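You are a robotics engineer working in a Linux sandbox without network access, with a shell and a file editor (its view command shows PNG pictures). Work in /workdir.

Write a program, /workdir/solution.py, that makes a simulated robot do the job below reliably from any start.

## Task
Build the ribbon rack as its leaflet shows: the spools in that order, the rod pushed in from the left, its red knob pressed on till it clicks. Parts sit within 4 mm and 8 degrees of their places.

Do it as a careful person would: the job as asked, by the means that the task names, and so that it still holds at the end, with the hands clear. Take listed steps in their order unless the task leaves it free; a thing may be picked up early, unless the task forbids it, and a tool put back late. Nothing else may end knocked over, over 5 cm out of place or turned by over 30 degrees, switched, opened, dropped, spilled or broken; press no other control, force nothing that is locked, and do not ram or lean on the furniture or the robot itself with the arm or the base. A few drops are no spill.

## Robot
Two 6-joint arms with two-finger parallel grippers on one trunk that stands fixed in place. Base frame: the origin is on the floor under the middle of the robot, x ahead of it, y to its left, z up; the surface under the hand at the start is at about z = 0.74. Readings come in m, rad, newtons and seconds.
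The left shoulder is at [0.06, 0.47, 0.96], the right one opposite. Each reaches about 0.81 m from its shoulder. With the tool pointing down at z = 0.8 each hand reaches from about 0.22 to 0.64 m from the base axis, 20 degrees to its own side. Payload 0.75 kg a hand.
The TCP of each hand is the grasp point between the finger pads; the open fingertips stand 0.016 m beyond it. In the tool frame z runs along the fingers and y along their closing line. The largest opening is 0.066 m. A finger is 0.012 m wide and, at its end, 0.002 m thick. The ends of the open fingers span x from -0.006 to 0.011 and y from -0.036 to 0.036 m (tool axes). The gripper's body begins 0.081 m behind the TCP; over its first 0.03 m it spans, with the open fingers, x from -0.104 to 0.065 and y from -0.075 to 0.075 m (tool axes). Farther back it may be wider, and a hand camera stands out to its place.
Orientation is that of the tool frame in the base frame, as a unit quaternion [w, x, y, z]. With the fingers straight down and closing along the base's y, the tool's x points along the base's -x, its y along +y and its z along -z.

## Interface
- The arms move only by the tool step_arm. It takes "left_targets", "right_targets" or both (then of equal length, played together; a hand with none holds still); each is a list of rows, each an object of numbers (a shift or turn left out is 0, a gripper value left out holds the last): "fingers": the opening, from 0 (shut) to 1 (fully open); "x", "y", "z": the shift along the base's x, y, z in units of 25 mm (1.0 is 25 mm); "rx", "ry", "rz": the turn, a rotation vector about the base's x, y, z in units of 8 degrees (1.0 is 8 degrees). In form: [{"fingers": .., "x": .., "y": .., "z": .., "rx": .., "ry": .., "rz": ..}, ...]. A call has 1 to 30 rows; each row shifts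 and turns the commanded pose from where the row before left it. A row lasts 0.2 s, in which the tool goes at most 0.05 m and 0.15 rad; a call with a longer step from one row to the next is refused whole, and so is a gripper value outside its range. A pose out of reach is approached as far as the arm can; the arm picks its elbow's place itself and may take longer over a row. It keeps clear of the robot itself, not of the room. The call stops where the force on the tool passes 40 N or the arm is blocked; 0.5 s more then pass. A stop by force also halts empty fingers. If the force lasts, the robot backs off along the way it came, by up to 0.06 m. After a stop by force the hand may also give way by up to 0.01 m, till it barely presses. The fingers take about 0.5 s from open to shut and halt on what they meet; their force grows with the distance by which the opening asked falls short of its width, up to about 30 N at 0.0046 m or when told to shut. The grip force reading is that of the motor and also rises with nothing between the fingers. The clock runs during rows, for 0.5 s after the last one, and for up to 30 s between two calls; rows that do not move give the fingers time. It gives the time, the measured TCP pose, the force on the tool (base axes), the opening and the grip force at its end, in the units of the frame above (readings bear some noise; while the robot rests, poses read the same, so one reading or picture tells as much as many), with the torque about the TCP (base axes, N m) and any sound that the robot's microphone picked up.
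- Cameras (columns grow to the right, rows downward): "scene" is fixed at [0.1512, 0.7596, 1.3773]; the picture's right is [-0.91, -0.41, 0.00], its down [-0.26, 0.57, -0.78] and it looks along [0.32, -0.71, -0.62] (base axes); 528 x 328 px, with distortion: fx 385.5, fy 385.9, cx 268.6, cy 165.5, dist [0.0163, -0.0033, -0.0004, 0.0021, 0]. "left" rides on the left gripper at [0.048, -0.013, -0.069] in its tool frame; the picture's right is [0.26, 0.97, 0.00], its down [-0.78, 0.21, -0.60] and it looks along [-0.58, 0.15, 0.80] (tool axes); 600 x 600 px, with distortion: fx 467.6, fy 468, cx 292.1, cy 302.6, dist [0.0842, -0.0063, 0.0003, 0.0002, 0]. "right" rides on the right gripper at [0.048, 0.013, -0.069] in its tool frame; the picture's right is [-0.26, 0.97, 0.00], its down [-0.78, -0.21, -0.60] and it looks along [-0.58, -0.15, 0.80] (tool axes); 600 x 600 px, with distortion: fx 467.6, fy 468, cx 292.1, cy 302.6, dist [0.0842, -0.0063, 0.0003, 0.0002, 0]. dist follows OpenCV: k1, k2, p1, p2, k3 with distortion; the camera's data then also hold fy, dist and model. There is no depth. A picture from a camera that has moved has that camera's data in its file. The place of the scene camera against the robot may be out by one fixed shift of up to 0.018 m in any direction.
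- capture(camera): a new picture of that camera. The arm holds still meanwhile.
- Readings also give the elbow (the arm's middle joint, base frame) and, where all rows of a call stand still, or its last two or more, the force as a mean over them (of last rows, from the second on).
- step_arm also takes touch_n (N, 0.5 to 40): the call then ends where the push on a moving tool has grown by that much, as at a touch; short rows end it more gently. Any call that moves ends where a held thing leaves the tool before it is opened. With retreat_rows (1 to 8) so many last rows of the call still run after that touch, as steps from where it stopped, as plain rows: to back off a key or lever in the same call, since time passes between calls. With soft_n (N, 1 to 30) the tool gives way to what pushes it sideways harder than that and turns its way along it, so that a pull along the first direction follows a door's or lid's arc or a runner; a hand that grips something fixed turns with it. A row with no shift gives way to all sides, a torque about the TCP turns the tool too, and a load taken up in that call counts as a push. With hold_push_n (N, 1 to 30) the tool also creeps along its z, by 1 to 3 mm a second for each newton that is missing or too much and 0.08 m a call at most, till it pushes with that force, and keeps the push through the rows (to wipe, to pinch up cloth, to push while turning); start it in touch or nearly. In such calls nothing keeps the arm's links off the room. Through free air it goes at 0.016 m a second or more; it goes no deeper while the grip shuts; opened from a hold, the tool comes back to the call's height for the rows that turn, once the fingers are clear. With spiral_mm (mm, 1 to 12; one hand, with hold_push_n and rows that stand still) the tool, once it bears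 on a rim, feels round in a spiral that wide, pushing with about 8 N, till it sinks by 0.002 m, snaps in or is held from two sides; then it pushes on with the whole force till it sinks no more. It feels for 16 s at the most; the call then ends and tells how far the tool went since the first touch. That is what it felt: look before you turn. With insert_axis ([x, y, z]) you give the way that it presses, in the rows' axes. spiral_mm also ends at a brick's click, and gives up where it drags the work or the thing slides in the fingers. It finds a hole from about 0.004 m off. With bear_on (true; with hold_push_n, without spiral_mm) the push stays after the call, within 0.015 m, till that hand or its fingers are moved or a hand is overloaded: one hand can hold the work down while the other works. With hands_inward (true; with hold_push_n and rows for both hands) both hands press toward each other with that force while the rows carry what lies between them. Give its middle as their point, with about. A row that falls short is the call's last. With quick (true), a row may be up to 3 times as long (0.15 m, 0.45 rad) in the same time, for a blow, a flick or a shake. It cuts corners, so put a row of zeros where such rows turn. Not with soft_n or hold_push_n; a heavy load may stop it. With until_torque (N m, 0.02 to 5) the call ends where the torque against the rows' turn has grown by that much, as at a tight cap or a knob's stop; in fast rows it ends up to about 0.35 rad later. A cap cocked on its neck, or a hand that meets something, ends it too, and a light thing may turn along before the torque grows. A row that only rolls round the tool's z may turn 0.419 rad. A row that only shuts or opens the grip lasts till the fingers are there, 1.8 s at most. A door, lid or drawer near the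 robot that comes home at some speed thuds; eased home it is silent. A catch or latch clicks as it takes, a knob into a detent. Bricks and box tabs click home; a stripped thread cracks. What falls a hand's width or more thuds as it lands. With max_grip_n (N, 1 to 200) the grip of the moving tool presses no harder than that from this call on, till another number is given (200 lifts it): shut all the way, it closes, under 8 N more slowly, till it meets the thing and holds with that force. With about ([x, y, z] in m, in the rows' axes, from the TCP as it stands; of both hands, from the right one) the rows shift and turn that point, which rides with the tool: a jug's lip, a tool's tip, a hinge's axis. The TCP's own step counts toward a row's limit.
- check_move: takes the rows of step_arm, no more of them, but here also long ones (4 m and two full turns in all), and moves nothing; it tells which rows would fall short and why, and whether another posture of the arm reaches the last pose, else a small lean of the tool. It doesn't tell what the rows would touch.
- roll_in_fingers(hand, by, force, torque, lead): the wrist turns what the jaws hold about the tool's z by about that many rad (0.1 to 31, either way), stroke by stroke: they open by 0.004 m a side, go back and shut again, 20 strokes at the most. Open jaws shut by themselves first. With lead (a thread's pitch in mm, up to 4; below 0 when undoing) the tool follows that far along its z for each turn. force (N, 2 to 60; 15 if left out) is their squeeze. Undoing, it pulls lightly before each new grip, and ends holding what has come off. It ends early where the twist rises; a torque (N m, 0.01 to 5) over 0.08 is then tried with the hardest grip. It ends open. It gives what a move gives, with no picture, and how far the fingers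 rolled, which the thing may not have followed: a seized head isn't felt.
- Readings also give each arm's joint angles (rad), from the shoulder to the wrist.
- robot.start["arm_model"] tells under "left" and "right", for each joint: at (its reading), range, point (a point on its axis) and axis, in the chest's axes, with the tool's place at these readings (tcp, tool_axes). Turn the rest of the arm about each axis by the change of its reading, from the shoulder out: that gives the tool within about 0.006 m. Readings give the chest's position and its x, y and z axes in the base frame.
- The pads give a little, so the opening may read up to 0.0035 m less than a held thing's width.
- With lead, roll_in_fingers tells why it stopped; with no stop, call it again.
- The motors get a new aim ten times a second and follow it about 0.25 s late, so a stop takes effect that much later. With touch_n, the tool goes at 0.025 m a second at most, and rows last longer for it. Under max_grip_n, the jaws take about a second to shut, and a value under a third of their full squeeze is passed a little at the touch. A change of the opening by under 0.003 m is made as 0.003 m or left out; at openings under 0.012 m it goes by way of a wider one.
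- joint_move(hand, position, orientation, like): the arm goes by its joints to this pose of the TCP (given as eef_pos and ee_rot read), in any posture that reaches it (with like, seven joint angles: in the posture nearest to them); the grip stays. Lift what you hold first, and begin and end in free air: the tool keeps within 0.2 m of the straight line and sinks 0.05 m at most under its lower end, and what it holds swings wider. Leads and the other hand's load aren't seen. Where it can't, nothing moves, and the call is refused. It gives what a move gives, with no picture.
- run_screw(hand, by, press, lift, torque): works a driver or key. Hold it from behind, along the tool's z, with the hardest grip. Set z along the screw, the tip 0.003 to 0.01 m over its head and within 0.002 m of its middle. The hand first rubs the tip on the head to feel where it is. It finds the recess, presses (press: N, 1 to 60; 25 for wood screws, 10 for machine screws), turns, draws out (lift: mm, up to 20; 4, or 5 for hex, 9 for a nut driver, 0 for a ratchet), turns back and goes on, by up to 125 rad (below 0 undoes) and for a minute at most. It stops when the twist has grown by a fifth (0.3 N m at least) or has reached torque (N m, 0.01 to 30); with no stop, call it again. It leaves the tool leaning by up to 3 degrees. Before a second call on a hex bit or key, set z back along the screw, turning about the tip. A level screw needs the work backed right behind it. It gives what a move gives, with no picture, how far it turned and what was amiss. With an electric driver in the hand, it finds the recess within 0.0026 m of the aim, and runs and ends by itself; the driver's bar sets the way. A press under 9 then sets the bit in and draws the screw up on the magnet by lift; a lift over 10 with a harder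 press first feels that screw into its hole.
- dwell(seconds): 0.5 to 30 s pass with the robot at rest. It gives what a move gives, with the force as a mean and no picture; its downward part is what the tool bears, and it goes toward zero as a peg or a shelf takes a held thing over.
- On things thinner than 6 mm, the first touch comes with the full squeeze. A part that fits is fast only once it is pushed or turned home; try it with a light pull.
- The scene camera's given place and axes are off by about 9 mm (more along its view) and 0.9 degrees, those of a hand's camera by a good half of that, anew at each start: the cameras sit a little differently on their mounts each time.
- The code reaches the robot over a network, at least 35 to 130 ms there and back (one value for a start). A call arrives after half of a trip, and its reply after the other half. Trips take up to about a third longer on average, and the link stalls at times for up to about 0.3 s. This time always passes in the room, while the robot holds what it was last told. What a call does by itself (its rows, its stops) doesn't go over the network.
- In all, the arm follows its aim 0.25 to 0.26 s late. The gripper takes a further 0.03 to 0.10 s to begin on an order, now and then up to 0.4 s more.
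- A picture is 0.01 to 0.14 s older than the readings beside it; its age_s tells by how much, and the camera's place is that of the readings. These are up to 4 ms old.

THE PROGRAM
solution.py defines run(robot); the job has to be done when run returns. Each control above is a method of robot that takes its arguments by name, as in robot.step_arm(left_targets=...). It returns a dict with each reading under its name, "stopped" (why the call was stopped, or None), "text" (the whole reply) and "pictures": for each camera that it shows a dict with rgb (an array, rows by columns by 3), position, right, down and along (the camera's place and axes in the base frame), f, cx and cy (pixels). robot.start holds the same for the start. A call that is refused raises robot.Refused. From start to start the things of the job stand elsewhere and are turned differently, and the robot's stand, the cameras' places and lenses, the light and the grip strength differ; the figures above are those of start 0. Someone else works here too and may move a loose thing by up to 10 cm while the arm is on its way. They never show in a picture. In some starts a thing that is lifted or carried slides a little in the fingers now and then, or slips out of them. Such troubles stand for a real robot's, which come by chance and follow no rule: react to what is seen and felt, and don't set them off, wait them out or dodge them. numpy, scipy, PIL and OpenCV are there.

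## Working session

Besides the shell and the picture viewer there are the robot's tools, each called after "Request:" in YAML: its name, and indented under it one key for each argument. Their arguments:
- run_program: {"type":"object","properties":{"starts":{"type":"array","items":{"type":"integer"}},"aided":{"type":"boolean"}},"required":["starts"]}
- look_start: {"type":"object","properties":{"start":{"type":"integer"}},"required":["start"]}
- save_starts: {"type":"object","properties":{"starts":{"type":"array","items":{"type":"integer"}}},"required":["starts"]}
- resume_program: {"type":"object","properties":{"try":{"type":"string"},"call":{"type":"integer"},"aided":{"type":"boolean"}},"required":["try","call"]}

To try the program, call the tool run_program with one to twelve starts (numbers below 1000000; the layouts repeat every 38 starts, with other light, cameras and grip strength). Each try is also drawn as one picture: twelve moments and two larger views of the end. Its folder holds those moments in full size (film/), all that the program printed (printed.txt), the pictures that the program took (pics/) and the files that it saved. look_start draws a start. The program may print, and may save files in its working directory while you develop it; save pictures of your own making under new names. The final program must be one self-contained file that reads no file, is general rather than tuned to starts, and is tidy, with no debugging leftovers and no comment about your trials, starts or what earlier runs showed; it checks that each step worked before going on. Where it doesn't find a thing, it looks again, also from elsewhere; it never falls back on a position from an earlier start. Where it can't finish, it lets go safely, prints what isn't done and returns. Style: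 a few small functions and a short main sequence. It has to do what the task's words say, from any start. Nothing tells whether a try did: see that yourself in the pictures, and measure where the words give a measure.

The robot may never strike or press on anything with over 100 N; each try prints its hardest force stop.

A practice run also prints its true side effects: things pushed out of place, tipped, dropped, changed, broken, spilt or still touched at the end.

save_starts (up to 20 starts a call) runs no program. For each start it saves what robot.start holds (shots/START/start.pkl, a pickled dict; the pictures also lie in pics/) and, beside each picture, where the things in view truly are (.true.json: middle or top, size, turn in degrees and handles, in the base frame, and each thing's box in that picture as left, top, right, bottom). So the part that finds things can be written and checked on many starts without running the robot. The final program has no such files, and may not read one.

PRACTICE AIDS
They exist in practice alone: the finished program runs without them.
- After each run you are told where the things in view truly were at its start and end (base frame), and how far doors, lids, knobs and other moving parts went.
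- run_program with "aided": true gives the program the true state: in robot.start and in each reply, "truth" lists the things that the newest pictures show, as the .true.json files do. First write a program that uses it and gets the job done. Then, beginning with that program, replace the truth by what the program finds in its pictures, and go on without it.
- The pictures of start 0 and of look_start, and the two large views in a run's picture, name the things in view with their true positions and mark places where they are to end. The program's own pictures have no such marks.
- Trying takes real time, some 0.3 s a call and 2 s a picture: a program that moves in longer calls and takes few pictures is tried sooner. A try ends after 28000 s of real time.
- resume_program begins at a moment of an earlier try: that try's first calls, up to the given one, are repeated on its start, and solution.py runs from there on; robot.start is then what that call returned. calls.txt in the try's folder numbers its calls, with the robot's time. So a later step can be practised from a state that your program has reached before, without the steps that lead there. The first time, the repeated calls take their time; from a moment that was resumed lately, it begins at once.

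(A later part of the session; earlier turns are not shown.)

View /workdir/tmp/a.png

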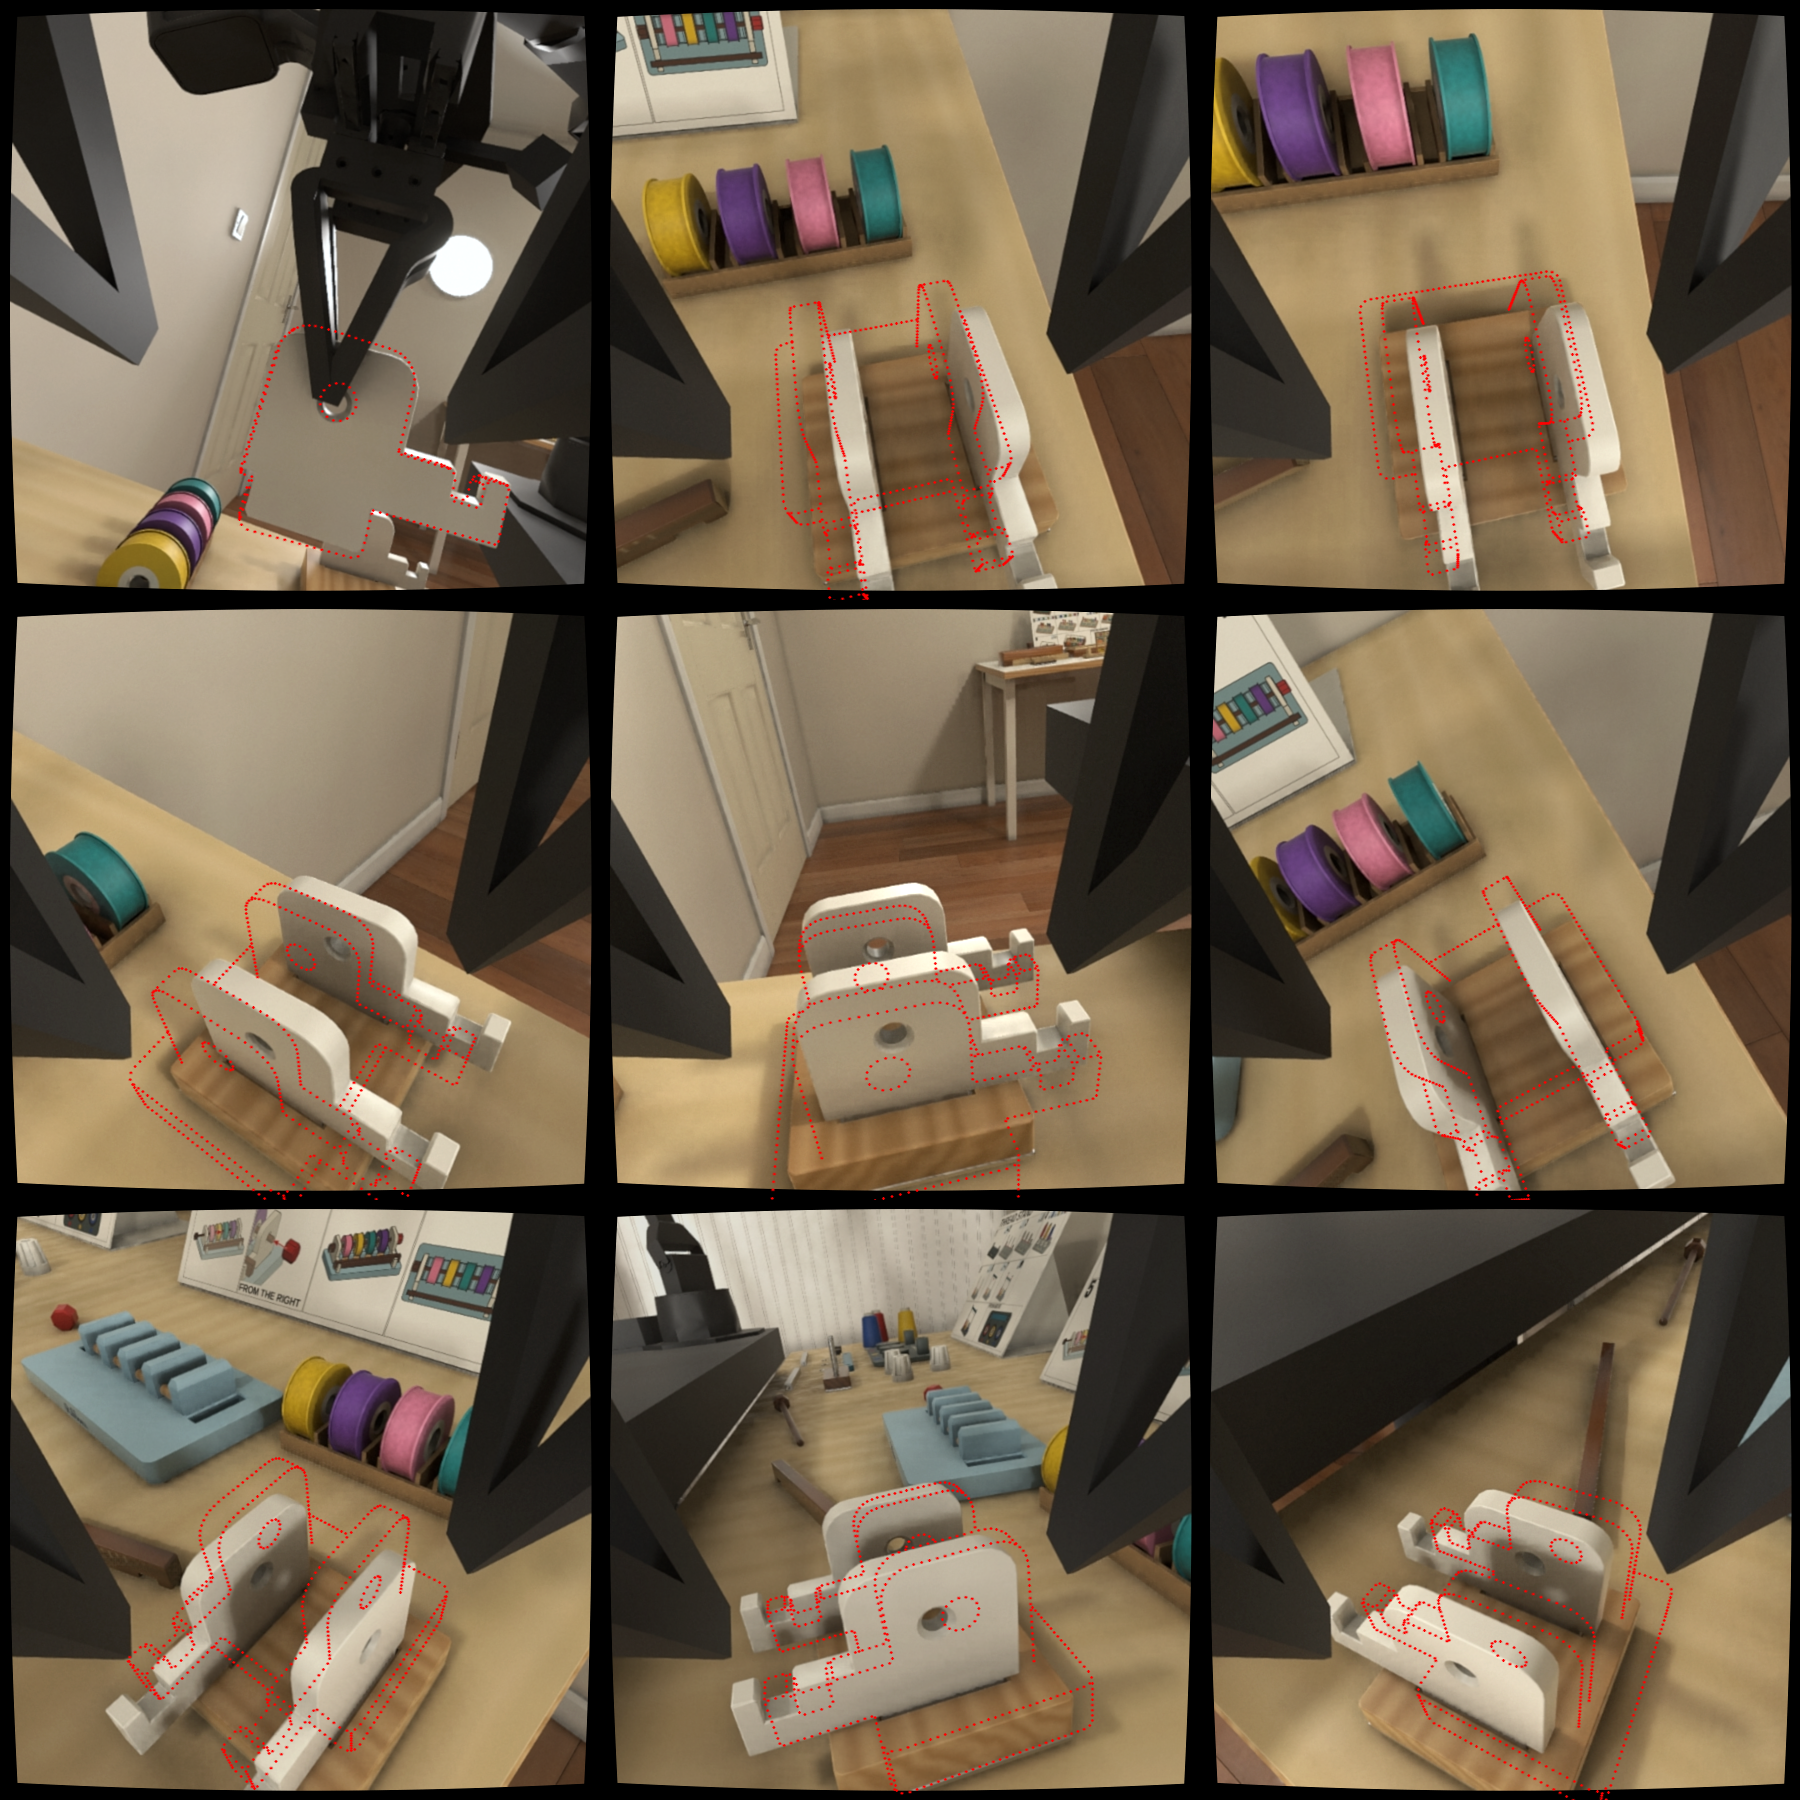

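```bash
cd /workdir; ls; ls tmp runs; cat tmp/vis.py
```

```text
pics
runs
shots
solution.py
start0
tmp
runs:
002_start1
004_start1
005_start1
006_start8
007_start8

tmp:
a.png
base_cal.pkl
basefit.py
basefit2.py
kin.py
mont.py
platefit.py
show.py
tab.py
vis.py
xlib.py
xlib2.py
import cv2, numpy as np
from scipy.spatial import ConvexHull
from scipy.spatial.transform import Rotation as Rot
MM=0.001
def pose(p=(0,0,0),R=None):
    T=np.eye(4); T[:3,3]=p
    if R is not None: T[:3,:3]=R
    return T
def turn(axis,deg): return pose(R=Rot.from_euler(axis,deg,degrees=True).as_matrix())
def twist(d): return pose(d[:3],Rot.from_rotvec(d[3:]).as_matrix())
def untwist(T): return np.r_[T[:3,3],Rot.from_matrix(T[:3,:3]).as_rotvec()]
inv=np.linalg.inv
def carry(T,P): return np.asarray(P)@T[:3,:3].T+T[:3,3]
def unit(v): return v/np.linalg.norm(v,axis=-1,keepdims=True)

class Shape:
    def __init__(s,solids,marks=(),gap=2.5):
        s.solids=[np.array(v,float)*MM for v in solids]
        s.planes=[]; rows=[]; s.src=[]
        off=0
        for v in s.solids:
            hull=ConvexHull(v); eq=hull.equations
            s.planes.append(np.unique(eq.round(6),axis=0))
            for f,(tri,nb) in enumerate(zip(hull.simplices,hull.neighbors)):
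                for k,g in enumerate(nb):
                    if g>f and eq[f,:3]@eq[g,:3]<0.9999:
                        i,j=np.delete(tri,k)
                        rows.append((v[i],v[j],eq[f,:3],eq[g,:3],off+i,off+j,0))
            off+=len(v)
        for loop,n in marks:
            v=np.array(loop,float)*MM; n=np.array(n,float)
            for i in range(len(v)):
                rows.append((v[i-1],v[i],n,n,off+(i-1)%len(v),off+i,1))
            off+=len(v)
        P,D,N1,N2,src=[],[],[],[],[]
        for a,b,n1,n2,i,j,m in rows:
            n=max(1,round(np.linalg.norm(b-a)/(gap*MM)))
            for t in (np.arange(n)+0.5)/n:
                P.append(a+t*(b-a));D.append(unit(b-a));N1.append(n1);N2.append(n2);src.append((i,j,t,m))
        P,D,N1,N2,src=map(np.array,(P,D,N1,N2,src))
        mark=src[:,3]>0
        with np.errstate(all='ignore'):
            t1=unit(N2-N1*np.sum(N1*N2,1)[:,None]); t2=unit(N1-N2*np.sum(N1*N2,1)[:,None])
            keep=mark|~(s.inside(P+2e-4*(N1-t1))|s.inside(P+2e-4*(N2-t2)))
        s.P,s.D,s.N1,s.N2,s.src=P[keep],D[keep],N1[keep],N2[keep],src[keep]
        s.sharp=(np.sum(s.N1*s.N2,1)<0.8)|mark[keep]
    def inside(s,P):
        return np.any([(P@e[:,:3].T+e[:,3]).max(1)<0 for e in s.planes],0)
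    def hides(s,eye,P,grow=-1e-4):
        hid=np.zeros(len(P),bool)
        for e in s.planes:
            a=eye@e[:,:3].T+e[:,3]-grow; b=P@e[:,:3].T+e[:,3]-grow
            with np.errstate(all='ignore'): t=a/(a-b)
            enter=np.where(b<a,t,0).max(1); leave=np.where(b>a,t,1).min(1)
            hid|=(np.maximum(enter,0)<np.minimum(leave,1))
        return hid
    def seen(s,eye):
        ray=unit(eye-s.P); a=np.sum(ray*s.N1,1); b=np.sum(ray*s.N2,1)
        outline=a*b<0
        idx=np.flatnonzero(outline|(s.sharp&(a>0.05)&(b>0.05)))
        idx=idx[~s.hides(eye,s.P[idx])]
        return idx,outline[idx]

class View:
    def __init__(s,pic):
        h,w=pic['rgb'].shape[:2]
        K=np.array([[pic['f'],0,pic['cx']],[0,pic.get('fy',pic['f']),pic['cy']],[0,0,1]])
        dist=np.array(pic.get('dist',np.zeros(5)),float)
        s.rgb=cv2.undistort(pic['rgb'],K,dist)[::-1,::-1].copy()
        s.valid=cv2.erode(cv2.undistort(np.full((h,w),255,np.uint8),K,dist)[::-1,::-1].copy(),np.ones((5,5)),borderValue=0)>250
        s.f=np.diag(K)[:2]; s.c=np.array([w-1,h-1])-K[:2,2]
        s.T=pose(pic['position'],Rot.from_matrix(np.c_[-pic['right'],-pic['down'],pic['along']]).as_matrix())
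        s.log=np.log(cv2.GaussianBlur(s.rgb.astype(np.float32),(0,0),0.8)+12)
    def px(s,P): return P[...,:2]/P[...,2:]*s.f+s.c
    def ray(s,uv): 
        uv=np.asarray(uv,float); return np.concatenate([(uv-s.c)/s.f,np.ones(uv.shape[:-1]+(1,))],-1)
def sample(img,uv):
    uv=uv.astype(np.float32)
    return cv2.remap(img,uv[...,0],uv[...,1],cv2.INTER_LINEAR,borderMode=cv2.BORDER_REPLICATE)

def measure(view,shape,T,sigma,free=None):
    """T: object in camera."""
    idx,outl=shape.seen(inv(T)[:3,3])
    P=carry(T,shape.P[idx]); ok=P[:,2]>0.02
    uv=view.px(P); 
    ok&=sample((view.valid if free is None else free).astype(np.float32),uv[None])[0]>0.99
    ok&=(uv.min(1)>2)&(uv.max(1)<597)
    idx,outl,P,uv=idx[ok],outl[ok],P[ok],uv[ok]
    d=unit(view.px(P+1e-4*shape.D[idx]@T[:3,:3].T)-uv); n=d[:,::-1]*[1,-1]
    steps=np.linspace(-3,3,25)*sigma
    def prof(o): return sum(sample(view.log,uv[:,None]+(steps+o)[None,:,None]*n[:,None]+a*d[:,None]) for a in (-1.5,0,1.5))/3
    w=max(1.0,sigma/3)
    g=prof(w)-prof(-w)
    g=np.sqrt(np.sum(g*g,-1)+8*np.sum((g-g.mean(-1,keepdims=True))**2,-1))
    score=np.minimum(g,g**0.5*0.6)*np.exp(-0.5*(steps/sigma/1.5)**2)
    peak=np.zeros_like(g,bool); peak[:,1:-1]=(g[:,1:-1]>=g[:,2:])&(g[:,1:-1]>g[:,:-2])
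    k=np.clip((score*peak).argmax(1),1,23); r=np.arange(len(k))
    a,b,c=g[r,k-1],g[r,k],g[r,k+1]
    off=steps[k]+np.clip(0.5*(a-c)/np.minimum(a-2*b+c,-1e-6),-1,1)*(steps[1]-steps[0])
    wt=np.clip((b-0.06)/0.2,0,1)*peak[r,k]
    return idx,P,uv,n,off,wt
def jac(view,T,P,n):
    nf=n*view.f; gp=np.c_[nf/P[:,2:],-np.sum(nf*P[:,:2],1)/P[:,2]**2]@T[:3,:3]
    return np.c_[gp,np.cross(carry(inv(T),P),gp)],gp
def fit(view,shape,T0,prior,sigmas=(12,12,8,8,5,5,3,3,2,1.5,1,1),free=None):
    T=T0.copy(); W=np.diag(1/np.array(prior)**2)
    for sg in sigmas:
        idx,P,uv,n,off,wt=measure(view,shape,T,sg,free)
        J,_=jac(view,T,P,n); d=np.zeros(6); e0=untwist(inv(T0)@T)
        for it in range(4):
            w=wt/(1+((off-J@d)/(sg*(1.5 if it==0 else 0.6)))**2)/(2*sg)**2
            H=J.T@(w[:,None]*J)+W
            d=np.linalg.solve(H,J.T@(w*off)-W@e0)
        T=T@twist(d)
    return T,np.mean((np.abs(off)<1.5)&(wt>0.2)),np.sqrt(np.diag(inv(H)))
def draw(view,items,scale=1):
    im=cv2.resize(view.rgb[...,::-1],None,fx=scale,fy=scale,interpolation=cv2.INTER_CUBIC)
    im=np.clip(im*(200/np.percentile(im,97)),0,255).astype(np.uint8)
    for shape,T,col in items:
        idx,o=shape.seen(inv(T)[:3,3]); P=carry(T,shape.P[idx]); 
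        for u in view.px(P[P[:,2]>0.01]):
            if np.abs(u).max()<3000: cv2.circle(im,tuple(np.round(((u+0.5)*scale-0.5)*8).astype(int)),6,col,-1,cv2.LINE_AA,3)
    return im
def prism(profile,axis,lo,hi):
    return [np.insert(np.array(p,float),axis,h) for h in (lo,hi) for p in profile]
def ring(r,n,phase=0.5,c=(0,0)):
    a=(np.arange(n)+phase)*2*np.pi/n; return np.c_[np.cos(a),np.sin(a)]*r+c
def rounded(x0,x1,y0,y1,r,n=4):
    out=[]
    for k,c in enumerate(((x1-r,y1-r),(x0+r,y1-r),(x0+r,y0+r),(x1-r,y0+r))):
        a=(k+np.linspace(0,1,n+1))*np.pi/2; out+=list(np.c_[np.cos(a),np.sin(a)]*r+c)
    return np.array(out)
def rect(x0,x1,y0,y1): return [(x0,y0),(x1,y0),(x1,y1),(x0,y1)]
def measure_mask(view,shape,T,sigma,mask):
    """mask: +1 object, -1 other, 0 unknown."""
    eye=inv(T)[:3,3]
    idx,outl=shape.seen(eye); idx=idx[outl]
    P=carry(T,shape.P[idx]); uv=view.px(P)
    ok=(P[:,2]>0.02)&(uv.min(1)>2)&(uv.max(1)<597)
    idx,P,uv=idx[ok],P[ok],uv[ok]
    d=unit(view.px(P+1e-4*shape.D[idx]@T[:3,:3].T)-uv); n=d[:,::-1]*[1,-1]
    out=view.px(P+1e-4*(shape.N1+shape.N2)[idx]@T[:3,:3].T)-uv
    n*=np.sign(np.sum(out*n,1))[:,None]
    rim=~shape.hides(eye,carry(inv(T),view.ray(uv+3*n)*3))
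    idx,P,uv,n=idx[rim],P[rim],uv[rim],n[rim]
    steps=np.linspace(-3,3,49)*sigma
    m=sample(mask,uv[:,None]+steps[None,:,None]*n[:,None])
    c=np.cumsum(np.pad(m,((0,0),(7,6)),'edge'),1)
    a=(c[:,6:-7]-c[:,:-13])/6; b=(c[:,7:-6]-c[:,13:])/6
    g=np.minimum(a,b)+0.3*(a+b)
    k=(g*np.exp(-0.5*(steps/sigma/2)**2)).argmax(1); r=np.arange(len(k))
    return idx,P,uv,n,steps[k],np.clip(np.minimum(a,b)[r,k]*1.5-0.2,0,1)
def fit_mask(view,shape,T0,prior,mask,sigmas=(30,25,20,14,10,7,5,4)):
    T=T0.copy(); W=np.diag(1/np.array(prior)**2)
    for sg in sigmas:
        idx,P,uv,n,off,wt=measure_mask(view,shape,T,sg,mask)
        J,_=jac(view,T,P,n); d=np.zeros(6); e0=untwist(inv(T0)@T)
        for it in range(4):
            w=wt/(1+((off-J@d)/(sg*(1.5 if it==0 else 0.5)))**2)/(2*sg)**2
            H=J.T@(w[:,None]*J)+W
            d=np.linalg.solve(H,J.T@(w*off)-W@e0)
        T=T@twist(d)
    return T
def darkmask(v):
    g=cv2.GaussianBlur(v.rgb,(0,0),1.5).astype(np.float32); top=np.percentile(g.max(2),95)
    d=(g.max(2)<0.42*top)&(g.max(2)-g.min(2)<0.09*top)
    d=cv2.morphologyEx(d.astype(np.uint8),cv2.MORPH_OPEN,np.ones((9,9)))
    n,lab=cv2.connectedComponents(d); keep=np.zeros(n,bool); keep[np.unique(np.r_[lab[100:400,25],lab[100:400,575],lab[25]])]=1; keep[0]=0
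    return cv2.dilate(keep[lab].astype(np.uint8),np.ones((9,9)))>0
def calibrate(model,p,views,free_names,prior,rounds=6,sig=(4,3,2,2,1.5,1.5,1,1),fitsig=(3,2,1.5)):
    from scipy.optimize import least_squares
    def verts(p):
        S,M=model(p); return np.concatenate([np.array(s,float) for s in S]+[np.array(m[0],float) for m in M])*MM
    for rd in range(rounds):
        sh=Shape(*model(p)); V=verts(p)
        dV=[(verts({**p,k:p[k]+0.01})-V)/0.01 for k in free_names]
        rows=[];n=len(free_names);N=n+6*len(views)
        Js=[];offs=[];wts=[];sg=sig[min(rd,len(sig)-1)]
        for j,v in enumerate(views):
            v.O,q,_=fit(v,sh,v.O,prior,fitsig,v.free)
            idx,P,uv,nn,off,wt=measure(v,sh,v.O,sg,v.free)
            Jp,gp=jac(v,v.O,P,nn); s=sh.src[idx]; i0=s[:,0].astype(int);i1=s[:,1].astype(int);t=s[:,2:3]
            Jf=np.zeros((len(idx),N)); Jf[:,n+6*j:n+6*j+6]=Jp
            for k,d in enumerate(dV): Jf[:,k]=np.sum(gp*(d[i0]*(1-t)+d[i1]*t),1)
            Js.append(Jf);offs.append(off);wts.append(wt); v.q=q
        Jf=np.concatenate(Js);off=np.concatenate(offs);wt=np.concatenate(wts); d=np.zeros(N)
        W=np.diag(np.r_[np.full(n,1/2**2),np.tile(1/np.array(prior)**2,len(views))])
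        for it in range(8):
            w=wt/(1+((off-Jf@d)/(sg*0.7))**2)
            H=Jf.T@(w[:,None]*Jf)+W; d=np.linalg.solve(H,Jf.T@(w*off))
        for k,nm in enumerate(free_names): p[nm]+=d[k]
        for j,v in enumerate(views): v.O=v.O@twist(d[n+6*j:n+6*j+6])
        print({k:round(float(x),2) for k,x in p.items()},'q %.2f'%np.mean([v.q for v in views]))
    return p
```

```bash
cd /workdir; cat tmp/kin.py; echo ------; cat tmp/xlib2.py; echo -----; cat tmp/basefit2.py; echo -----; cat tmp/platefit.py
```

```text
import numpy as np
from scipy.spatial.transform import Rotation as Rot
J=[0,1,3,4,5,6]
def rotv(w): return Rot.from_rotvec(w).as_matrix()
class Kin:
    def __init__(s,start,h):
        m=start['arm_model'][h]; c=np.array(start['chest position'])
        s.at=np.array(m['at'])[J]; s.range=np.array(m['range'])[J]
        s.pt=np.array(m['point'])[J]+c; s.ax=np.array(m['axis'])[J]; s.ax/=np.linalg.norm(s.ax,axis=1)[:,None]
        s.T0=np.eye(4); s.T0[:3,3]=np.array(m['tcp'])+c; s.T0[:3,:3]=Rot.from_matrix(np.array(m['tool_axes']).T).as_matrix()
    def fk(s,q,jac=False):
        T=np.eye(4); ax=[];pt=[]
        for a,p,d in zip(s.ax,s.pt,q-s.at):
            ax.append(T[:3,:3]@a); pt.append(T[:3,:3]@p+T[:3,3])
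            M=np.eye(4); M[:3,:3]=rotv(a*d); M[:3,3]=p-M[:3,:3]@p; T=T@M
        T=T@s.T0
        if not jac: return T
        ax=np.array(ax); pt=np.array(pt)
        return T,np.r_[np.cross(ax,T[:3,3]-pt).T,ax.T],pt,ax
    def ik(s,T,q):
        q=np.array(q,float)
        for _ in range(60):
            A,Jm,_,_=s.fk(q,True)
            e=np.r_[T[:3,3]-A[:3,3],Rot.from_matrix(T[:3,:3]@A[:3,:3].T).as_rotvec()]
            if np.abs(e).max()<1e-6: break
            d=Jm.T@np.linalg.solve(Jm@Jm.T+1e-5*np.eye(6),e)
            q=np.clip(q+d*min(1,0.3/np.abs(d).max()),*s.range.T)
        return q,np.abs(e).max()
------
import numpy as np
from scipy.spatial.transform import Rotation as Rot
J=[0,1,3,4,5,6]
def rotv(w): return Rot.from_rotvec(w).as_matrix()
class Kin:
    def __init__(s,start,h):
        m=start['arm_model'][h]; c=np.array(start['chest position'])
        s.at=np.array(m['at'])[J]; s.range=np.array(m['range'])[J]
        s.pt=np.array(m['point'])[J]+c; s.ax=np.array(m['axis'])[J]; s.ax/=np.linalg.norm(s.ax,axis=1)[:,None]
        s.T0=np.eye(4); s.T0[:3,3]=np.array(m['tcp'])+c; s.T0[:3,:3]=Rot.from_matrix(np.array(m['tool_axes']).T).as_matrix()
    def fk(s,q,jac=False):
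        T=np.eye(4); ax=[];pt=[]
        for a,p,d in zip(s.ax,s.pt,q-s.at):
            ax.append(T[:3,:3]@a); pt.append(T[:3,:3]@p+T[:3,3])
            M=np.eye(4); M[:3,:3]=rotv(a*d); M[:3,3]=p-M[:3,:3]@p; T=T@M
        T=T@s.T0
        if not jac: return T
        ax=np.array(ax); pt=np.array(pt)
        return T,np.r_[np.cross(ax,T[:3,3]-pt).T,ax.T],pt,ax
    def ik(s,T,q):
        q=np.array(q,float)
        for _ in range(60):
            A,Jm,_,_=s.fk(q,True)
            e=np.r_[T[:3,3]-A[:3,3],Rot.from_matrix(T[:3,:3]@A[:3,:3].T).as_rotvec()]
            if np.abs(e).max()<1e-6: break
            d=Jm.T@np.linalg.solve(Jm@Jm.T+1e-5*np.eye(6),e)
            q=np.clip(q+d*min(1,0.3/np.abs(d).max()),*s.range.T)
        return q,np.abs(e).max()
import pickle,time
DOWN=np.array([[-1.,0,0],[0,1,0],[0,0,-1]])
def quatR(q): return Rot.from_quat([q[1],q[2],q[3],q[0]]).as_matrix()
def rz(d): return Rot.from_euler('z',d,degrees=True).as_matrix()
def ry(d): return Rot.from_euler('y',d,degrees=True).as_matrix()
def rx(d): return Rot.from_euler('x',d,degrees=True).as_matrix()
def mk(p,R):
    T=np.eye(4);T[:3,:3]=R;T[:3,3]=p;return T
CAMP={'left':np.array([0.048,-0.013,-0.069]),'right':np.array([0.048,0.013,-0.069])}
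class X:
    def __init__(s,robot):
        s.r=robot; s.last=robot.start; s.log=[]; s.moves=[]
        s.kin={h:Kin(robot.start,h) for h in ('left','right')}
        s.cmd={h:s.pose(h) for h in ('left','right')}
    def pose(s,h): return np.array(s.last[h+'_eef_pos']),quatR(s.last[h+'_ee_rot'])
    def q(s,h): return np.array(s.last[h+'_joint angles'])[J]
    def ok(s,h,p,R):
        w=np.array(p)-0.2*R[:,2]
        return np.linalg.norm(w-s.kin[h].pt[1])<0.598
    def go(s,h,p,R=None,fingers=None,step=0.03,extra=0,verbose=True,**kw):
        p0,R0=s.cmd[h]; p=np.array(p,float)
        R=R0 if R is None else R
        if not s.ok(h,p,R): print('UNREACHABLE',h,p); return None
        d=p-p0; w=Rot.from_matrix(R@R0.T).as_rotvec()
        n=int(max(1,np.ceil(np.linalg.norm(d)/step),np.ceil(np.linalg.norm(w)/0.13)))
        w0=p0-0.2*R0[:,2]; w1=p-0.2*R[:,2]
        P=np.array([w0+(w1-w0)*k/n+0.2*(rotv(w*k/n)@R0)[:,2] for k in range(n+1)])
        rows=[dict(zip('x y z rx ry rz'.split(),[float(v) for v in np.r_[dd/0.025,w/n/np.radians(8)]])) for dd in np.diff(P,axis=0)]
        if fingers is not None: rows[0]['fingers']=fingers
        rows=rows+[{}]*extra
        q0=s.q(h)
        for i in range(0,len(rows),30):
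            t=time.time()
            s.last=s.r.step_arm(**{h+'_targets':rows[i:i+30]},**kw)
        s.cmd[h]=(p,R)
        q,Q=s.pose(h)
        bad='out of reach' in s.last['text'] or s.last['stopped']
        if bad:
            print([l for l in s.last['text'].split('\n') if 'reach' in l or 'stop' in l]); s.cmd[h]=(q,Q)
        s.moves.append(dict(h=h,p=p,R=R,q0=q0,r={k:v for k,v in s.last.items() if k!='pictures'},bad=bad))
        if verbose: print(h,'cmd',np.round(p,4),'err mm',np.round((q-p)*1e3,1),'rot',np.round(np.degrees(Rot.from_matrix(Q@R.T).as_rotvec()),2),'F',s.last[h+'_force'],'op',s.last[h+'_opening'],s.last['clock'])
        return s.last
    def cap(s,c,tag=''):
        r=s.r.capture(camera=c)
        s.log.append((tag,c,r,{k:v for k,v in s.last.items() if k!='pictures'}))
        return r
    def save(s):
        pickle.dump(s.log,open('log.pkl','wb')); pickle.dump(s.moves,open('moves.pkl','wb')); pickle.dump(s.r.start,open('start.pkl','wb'))
def look(x,h,target,dist,yaw=0,pitch=0,roll=0,tag='',zmin=0.835,ang=24):
    R=rz(yaw)@ry(-pitch)@rx(roll)@DOWN
    sg=1 if h=='left' else -1
    d=np.array([-np.sin(np.radians(ang)),sg*0.10,np.cos(np.radians(ang))]); d/=np.linalg.norm(d)
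    p=np.array(target)-R@(CAMP[h]+dist*d)
    while p[2]<zmin:
        dist+=0.005; p=np.array(target)-R@(CAMP[h]+dist*d)
    if x.go(h,p,R): x.cap(h,tag)
-----
from basefit import *
def base_model(p):
    S=[prism(rounded(-p['W'],p['W'],-108,108,p['r']),2,p['z0'],p['h'])]
    for k in range(-2,3):
        y=k*p['pitch']; y0=max(y-p['w'],-p['yo']); y1=min(y+p['w'],p['yo']); x0=p['xc']-p['dl'];x1=p['xc']+p['dl']; c=p['c'];cx=p['cx']
        S.append(prism(rect(x0,x1,y0,y1),2,p['h'],p['ch'])+[(x,y,p['H']) for x,y in rect(x0+cx,x1-cx,y0+c,y1-c)])
    for sg in (-1,1):
        S.append(prism(ring(p['rr'],24,c=(p['xc']+sg*p['rx'],p['rz'])),1,-72,72))
    M=[]
    for sg in (-1,1):
        M.append(([(x,y,p['h']) for x,y in rect(p['s0'],p['s1'],sg*p['si'],sg*p['so'])],(0,0,1)))
    return S,M
p=dict(W=58,r=8,z0=2.6,h=20,pitch=36,w=7.2,yo=77,c=3,cx=3,ch=39,H=44,xc=12,dl=23,rr=4,rx=16,rz=25.2,s0=-10.5,s1=34,si=78.5,so=91.2)
sh=Shape(*base_model(p))
pr=[.02,.02,.02,.05,.05,.05]
for v in views:
    dk=darkmask(v); v.free=v.valid&~dk
    l=v.log; blue=(l[...,2]-l[...,0]>0.0)&(l[...,1]-l[...,0]>0.03)
    v.O=fit_mask(v,sh,v.O,pr,(np.where(blue,1,-1)*v.free).astype(np.float32))
    v.O,_,_=fit(v,sh,v.O,pr,(6,4,4,3,2),v.free)
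names=[k for k in p if k!='H']
calibrate(base_model,p,views,names,pr,rounds=8,sig=(2,2,1.5,1.5,1,1),fitsig=(3,2,1.5))
sh=Shape(*base_model(p))
for v in views: print(v.run,v.i,v.h,'%.2f'%v.q,untwist(inv(v.W)@v.T@v.O)*[1e3,1e3,1e3,57.3,57.3,57.3])
ims=[draw(v,[(sh,v.O,(0,0,255))],3)[b*3:b*3+750,a*3:a*3+750] for v,a,b in [(views[5],190,290),(views[6],190,280),(views[7],180,280),(views[8],190,290)]]
cv2.imwrite('/workdir/tmp/a.png',mont(ims,2,1))
pickle.dump((p,[(v.run,v.i,v.h,v.O,v.T,v.W,v.rd,v.q) for v in views]),open('base_cal.pkl','wb'))
-----
import pickle
from vis import *; from mont import mont
np.set_printoptions(precision=2,suppress=True,linewidth=200)
L=pickle.load(open('/workdir/runs/007_start8/log.pkl','rb'))
L6=pickle.load(open('/workdir/runs/006_start8/log.pkl','rb'))
def V(e): return View(e[2]['pictures'][e[1]])
def plate(p):
    t=p['t']; r=p['r']; a=np.linspace(0,np.pi/2,5)
    body=[(p['xb'],p['zs']),(p['xf'],p['zs'])]+[(p['xf']+r-r*np.cos(k),p['zt']-r+r*np.sin(k)) for k in a]+[(p['xb']-r+r*np.cos(k),p['zt']-r+r*np.sin(k)) for k in a]
    c=p['c']
    pieces=[body,[(p['t0'],p['zs']),(p['t1'],p['zs']),(p['t1'],p['zb']+c),(p['t1']-c,p['zb']),(p['t0']+c,p['zb']),(p['t0'],p['zb']+c)],
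      [(p['xf'],p['zs']),(p['xf'],p['za']),(p['n1']+p['nc'],p['za']),(p['n1'],p['za']-p['nc']),(p['n1'],p['zs'])],
      rect(p['n0'],p['n1'],p['zs'],p['zn']),
      [(p['xe'],p['zs']),(p['xe'],p['za']),(p['n0']-p['nc'],p['za']),(p['n0'],p['za']-p['nc']),(p['n0'],p['zs'])]]
    S=[prism(q,1,-t,t) for q in pieces]
    M=[([(x,sg*t,z) for x,z in ring(p['hr'],16)],(0,sg,0)) for sg in (-1,1)]
    return S,M
def pair(p):
    S,M=plate(p); out=[];M2=[]
    for y in (-24,24):
        out+=[np.array(s)+[0,y,0] for s in S]; M2+=[(np.array(m)+[0,y,0],n) for m,n in M]
    out.append(prism(rounded(p['h0'],p['h1'],-p['hw'],p['hw'],4,2),2,p['zs']-p['hh'],p['zs']))
    return out,M2
p=dict(t=5,r=11,xb=25,xf=-25,zs=-31,zt=23,c=2,t0=-21,t1=21,zb=-47,za=-11,n1=-47,n0=-58,nc=2,zn=-21,xe=-67,hr=6.5,h0=-35,h1=40,hw=45,hh=20)
if __name__=='__main__':
    v=V(L[22]); v.free=v.valid&~darkmask(v)
    uv=np.array([(334,405),(404,453),(496,548),(509,484),(479,506),(450,496),(242,469),(370,515)],float)
    P=np.array([(0,5,0),(-25,5,-11),(-67,5,-31),(-67,5,-11),(-58,5,-21),(-47,5,-21),(25,5,-31),(-21,5,-31)])*MM
    K=np.array([[v.f[0],0,v.c[0]],[0,v.f[1],v.c[1]],[0,0,1]])
    ok,r,t=cv2.solvePnP(P,uv,K,None,flags=cv2.SOLVEPNP_IPPE)
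    v.O=pose(t.ravel(),cv2.Rodrigues(r)[0])
    # back-project outline points
    Ti=inv(v.O)
    for name,u in dict(hole=(334,405),inner=(404,453),armend=(496,548),armtop=(509,484),nb0=(479,506),nb1=(450,496),shoulder=(242,469),tabtop=(252,473),tabc0=(245,510),tabc1=(248,518),tabc2=(353,552),tabc3=(361,548),front=(416,395),top=(380,355),back=(262,385),n1=(455,472),n1b=(452,467),n0=(486,480),n0b=(490,477)).items():
        d=Ti[:3,:3]@v.ray(u); print(name,(Ti[:3,3]+d*(0.005-Ti[1,3])/d[1])*1e3)
    sh=Shape(*pair(p)); views=[]
    for i in range(10,18):
        w=V(L6[i]); w.free=w.valid&~darkmask(w)
        W=pose((0.299,-0.321,0.791))@turn('z',7)@pose((0.021,0,0)); w.W=W
        w.O=inv(w.T)@pose((0.004,0.007,0))@W; views.append(w)
    ims=[draw(v,[(Shape(*plate(p)),v.O,(0,0,255))])]+[draw(w,[(sh,w.O,(0,0,255))]) for w in views]
    cv2.imwrite('a.png',mont(ims,3,1))
```

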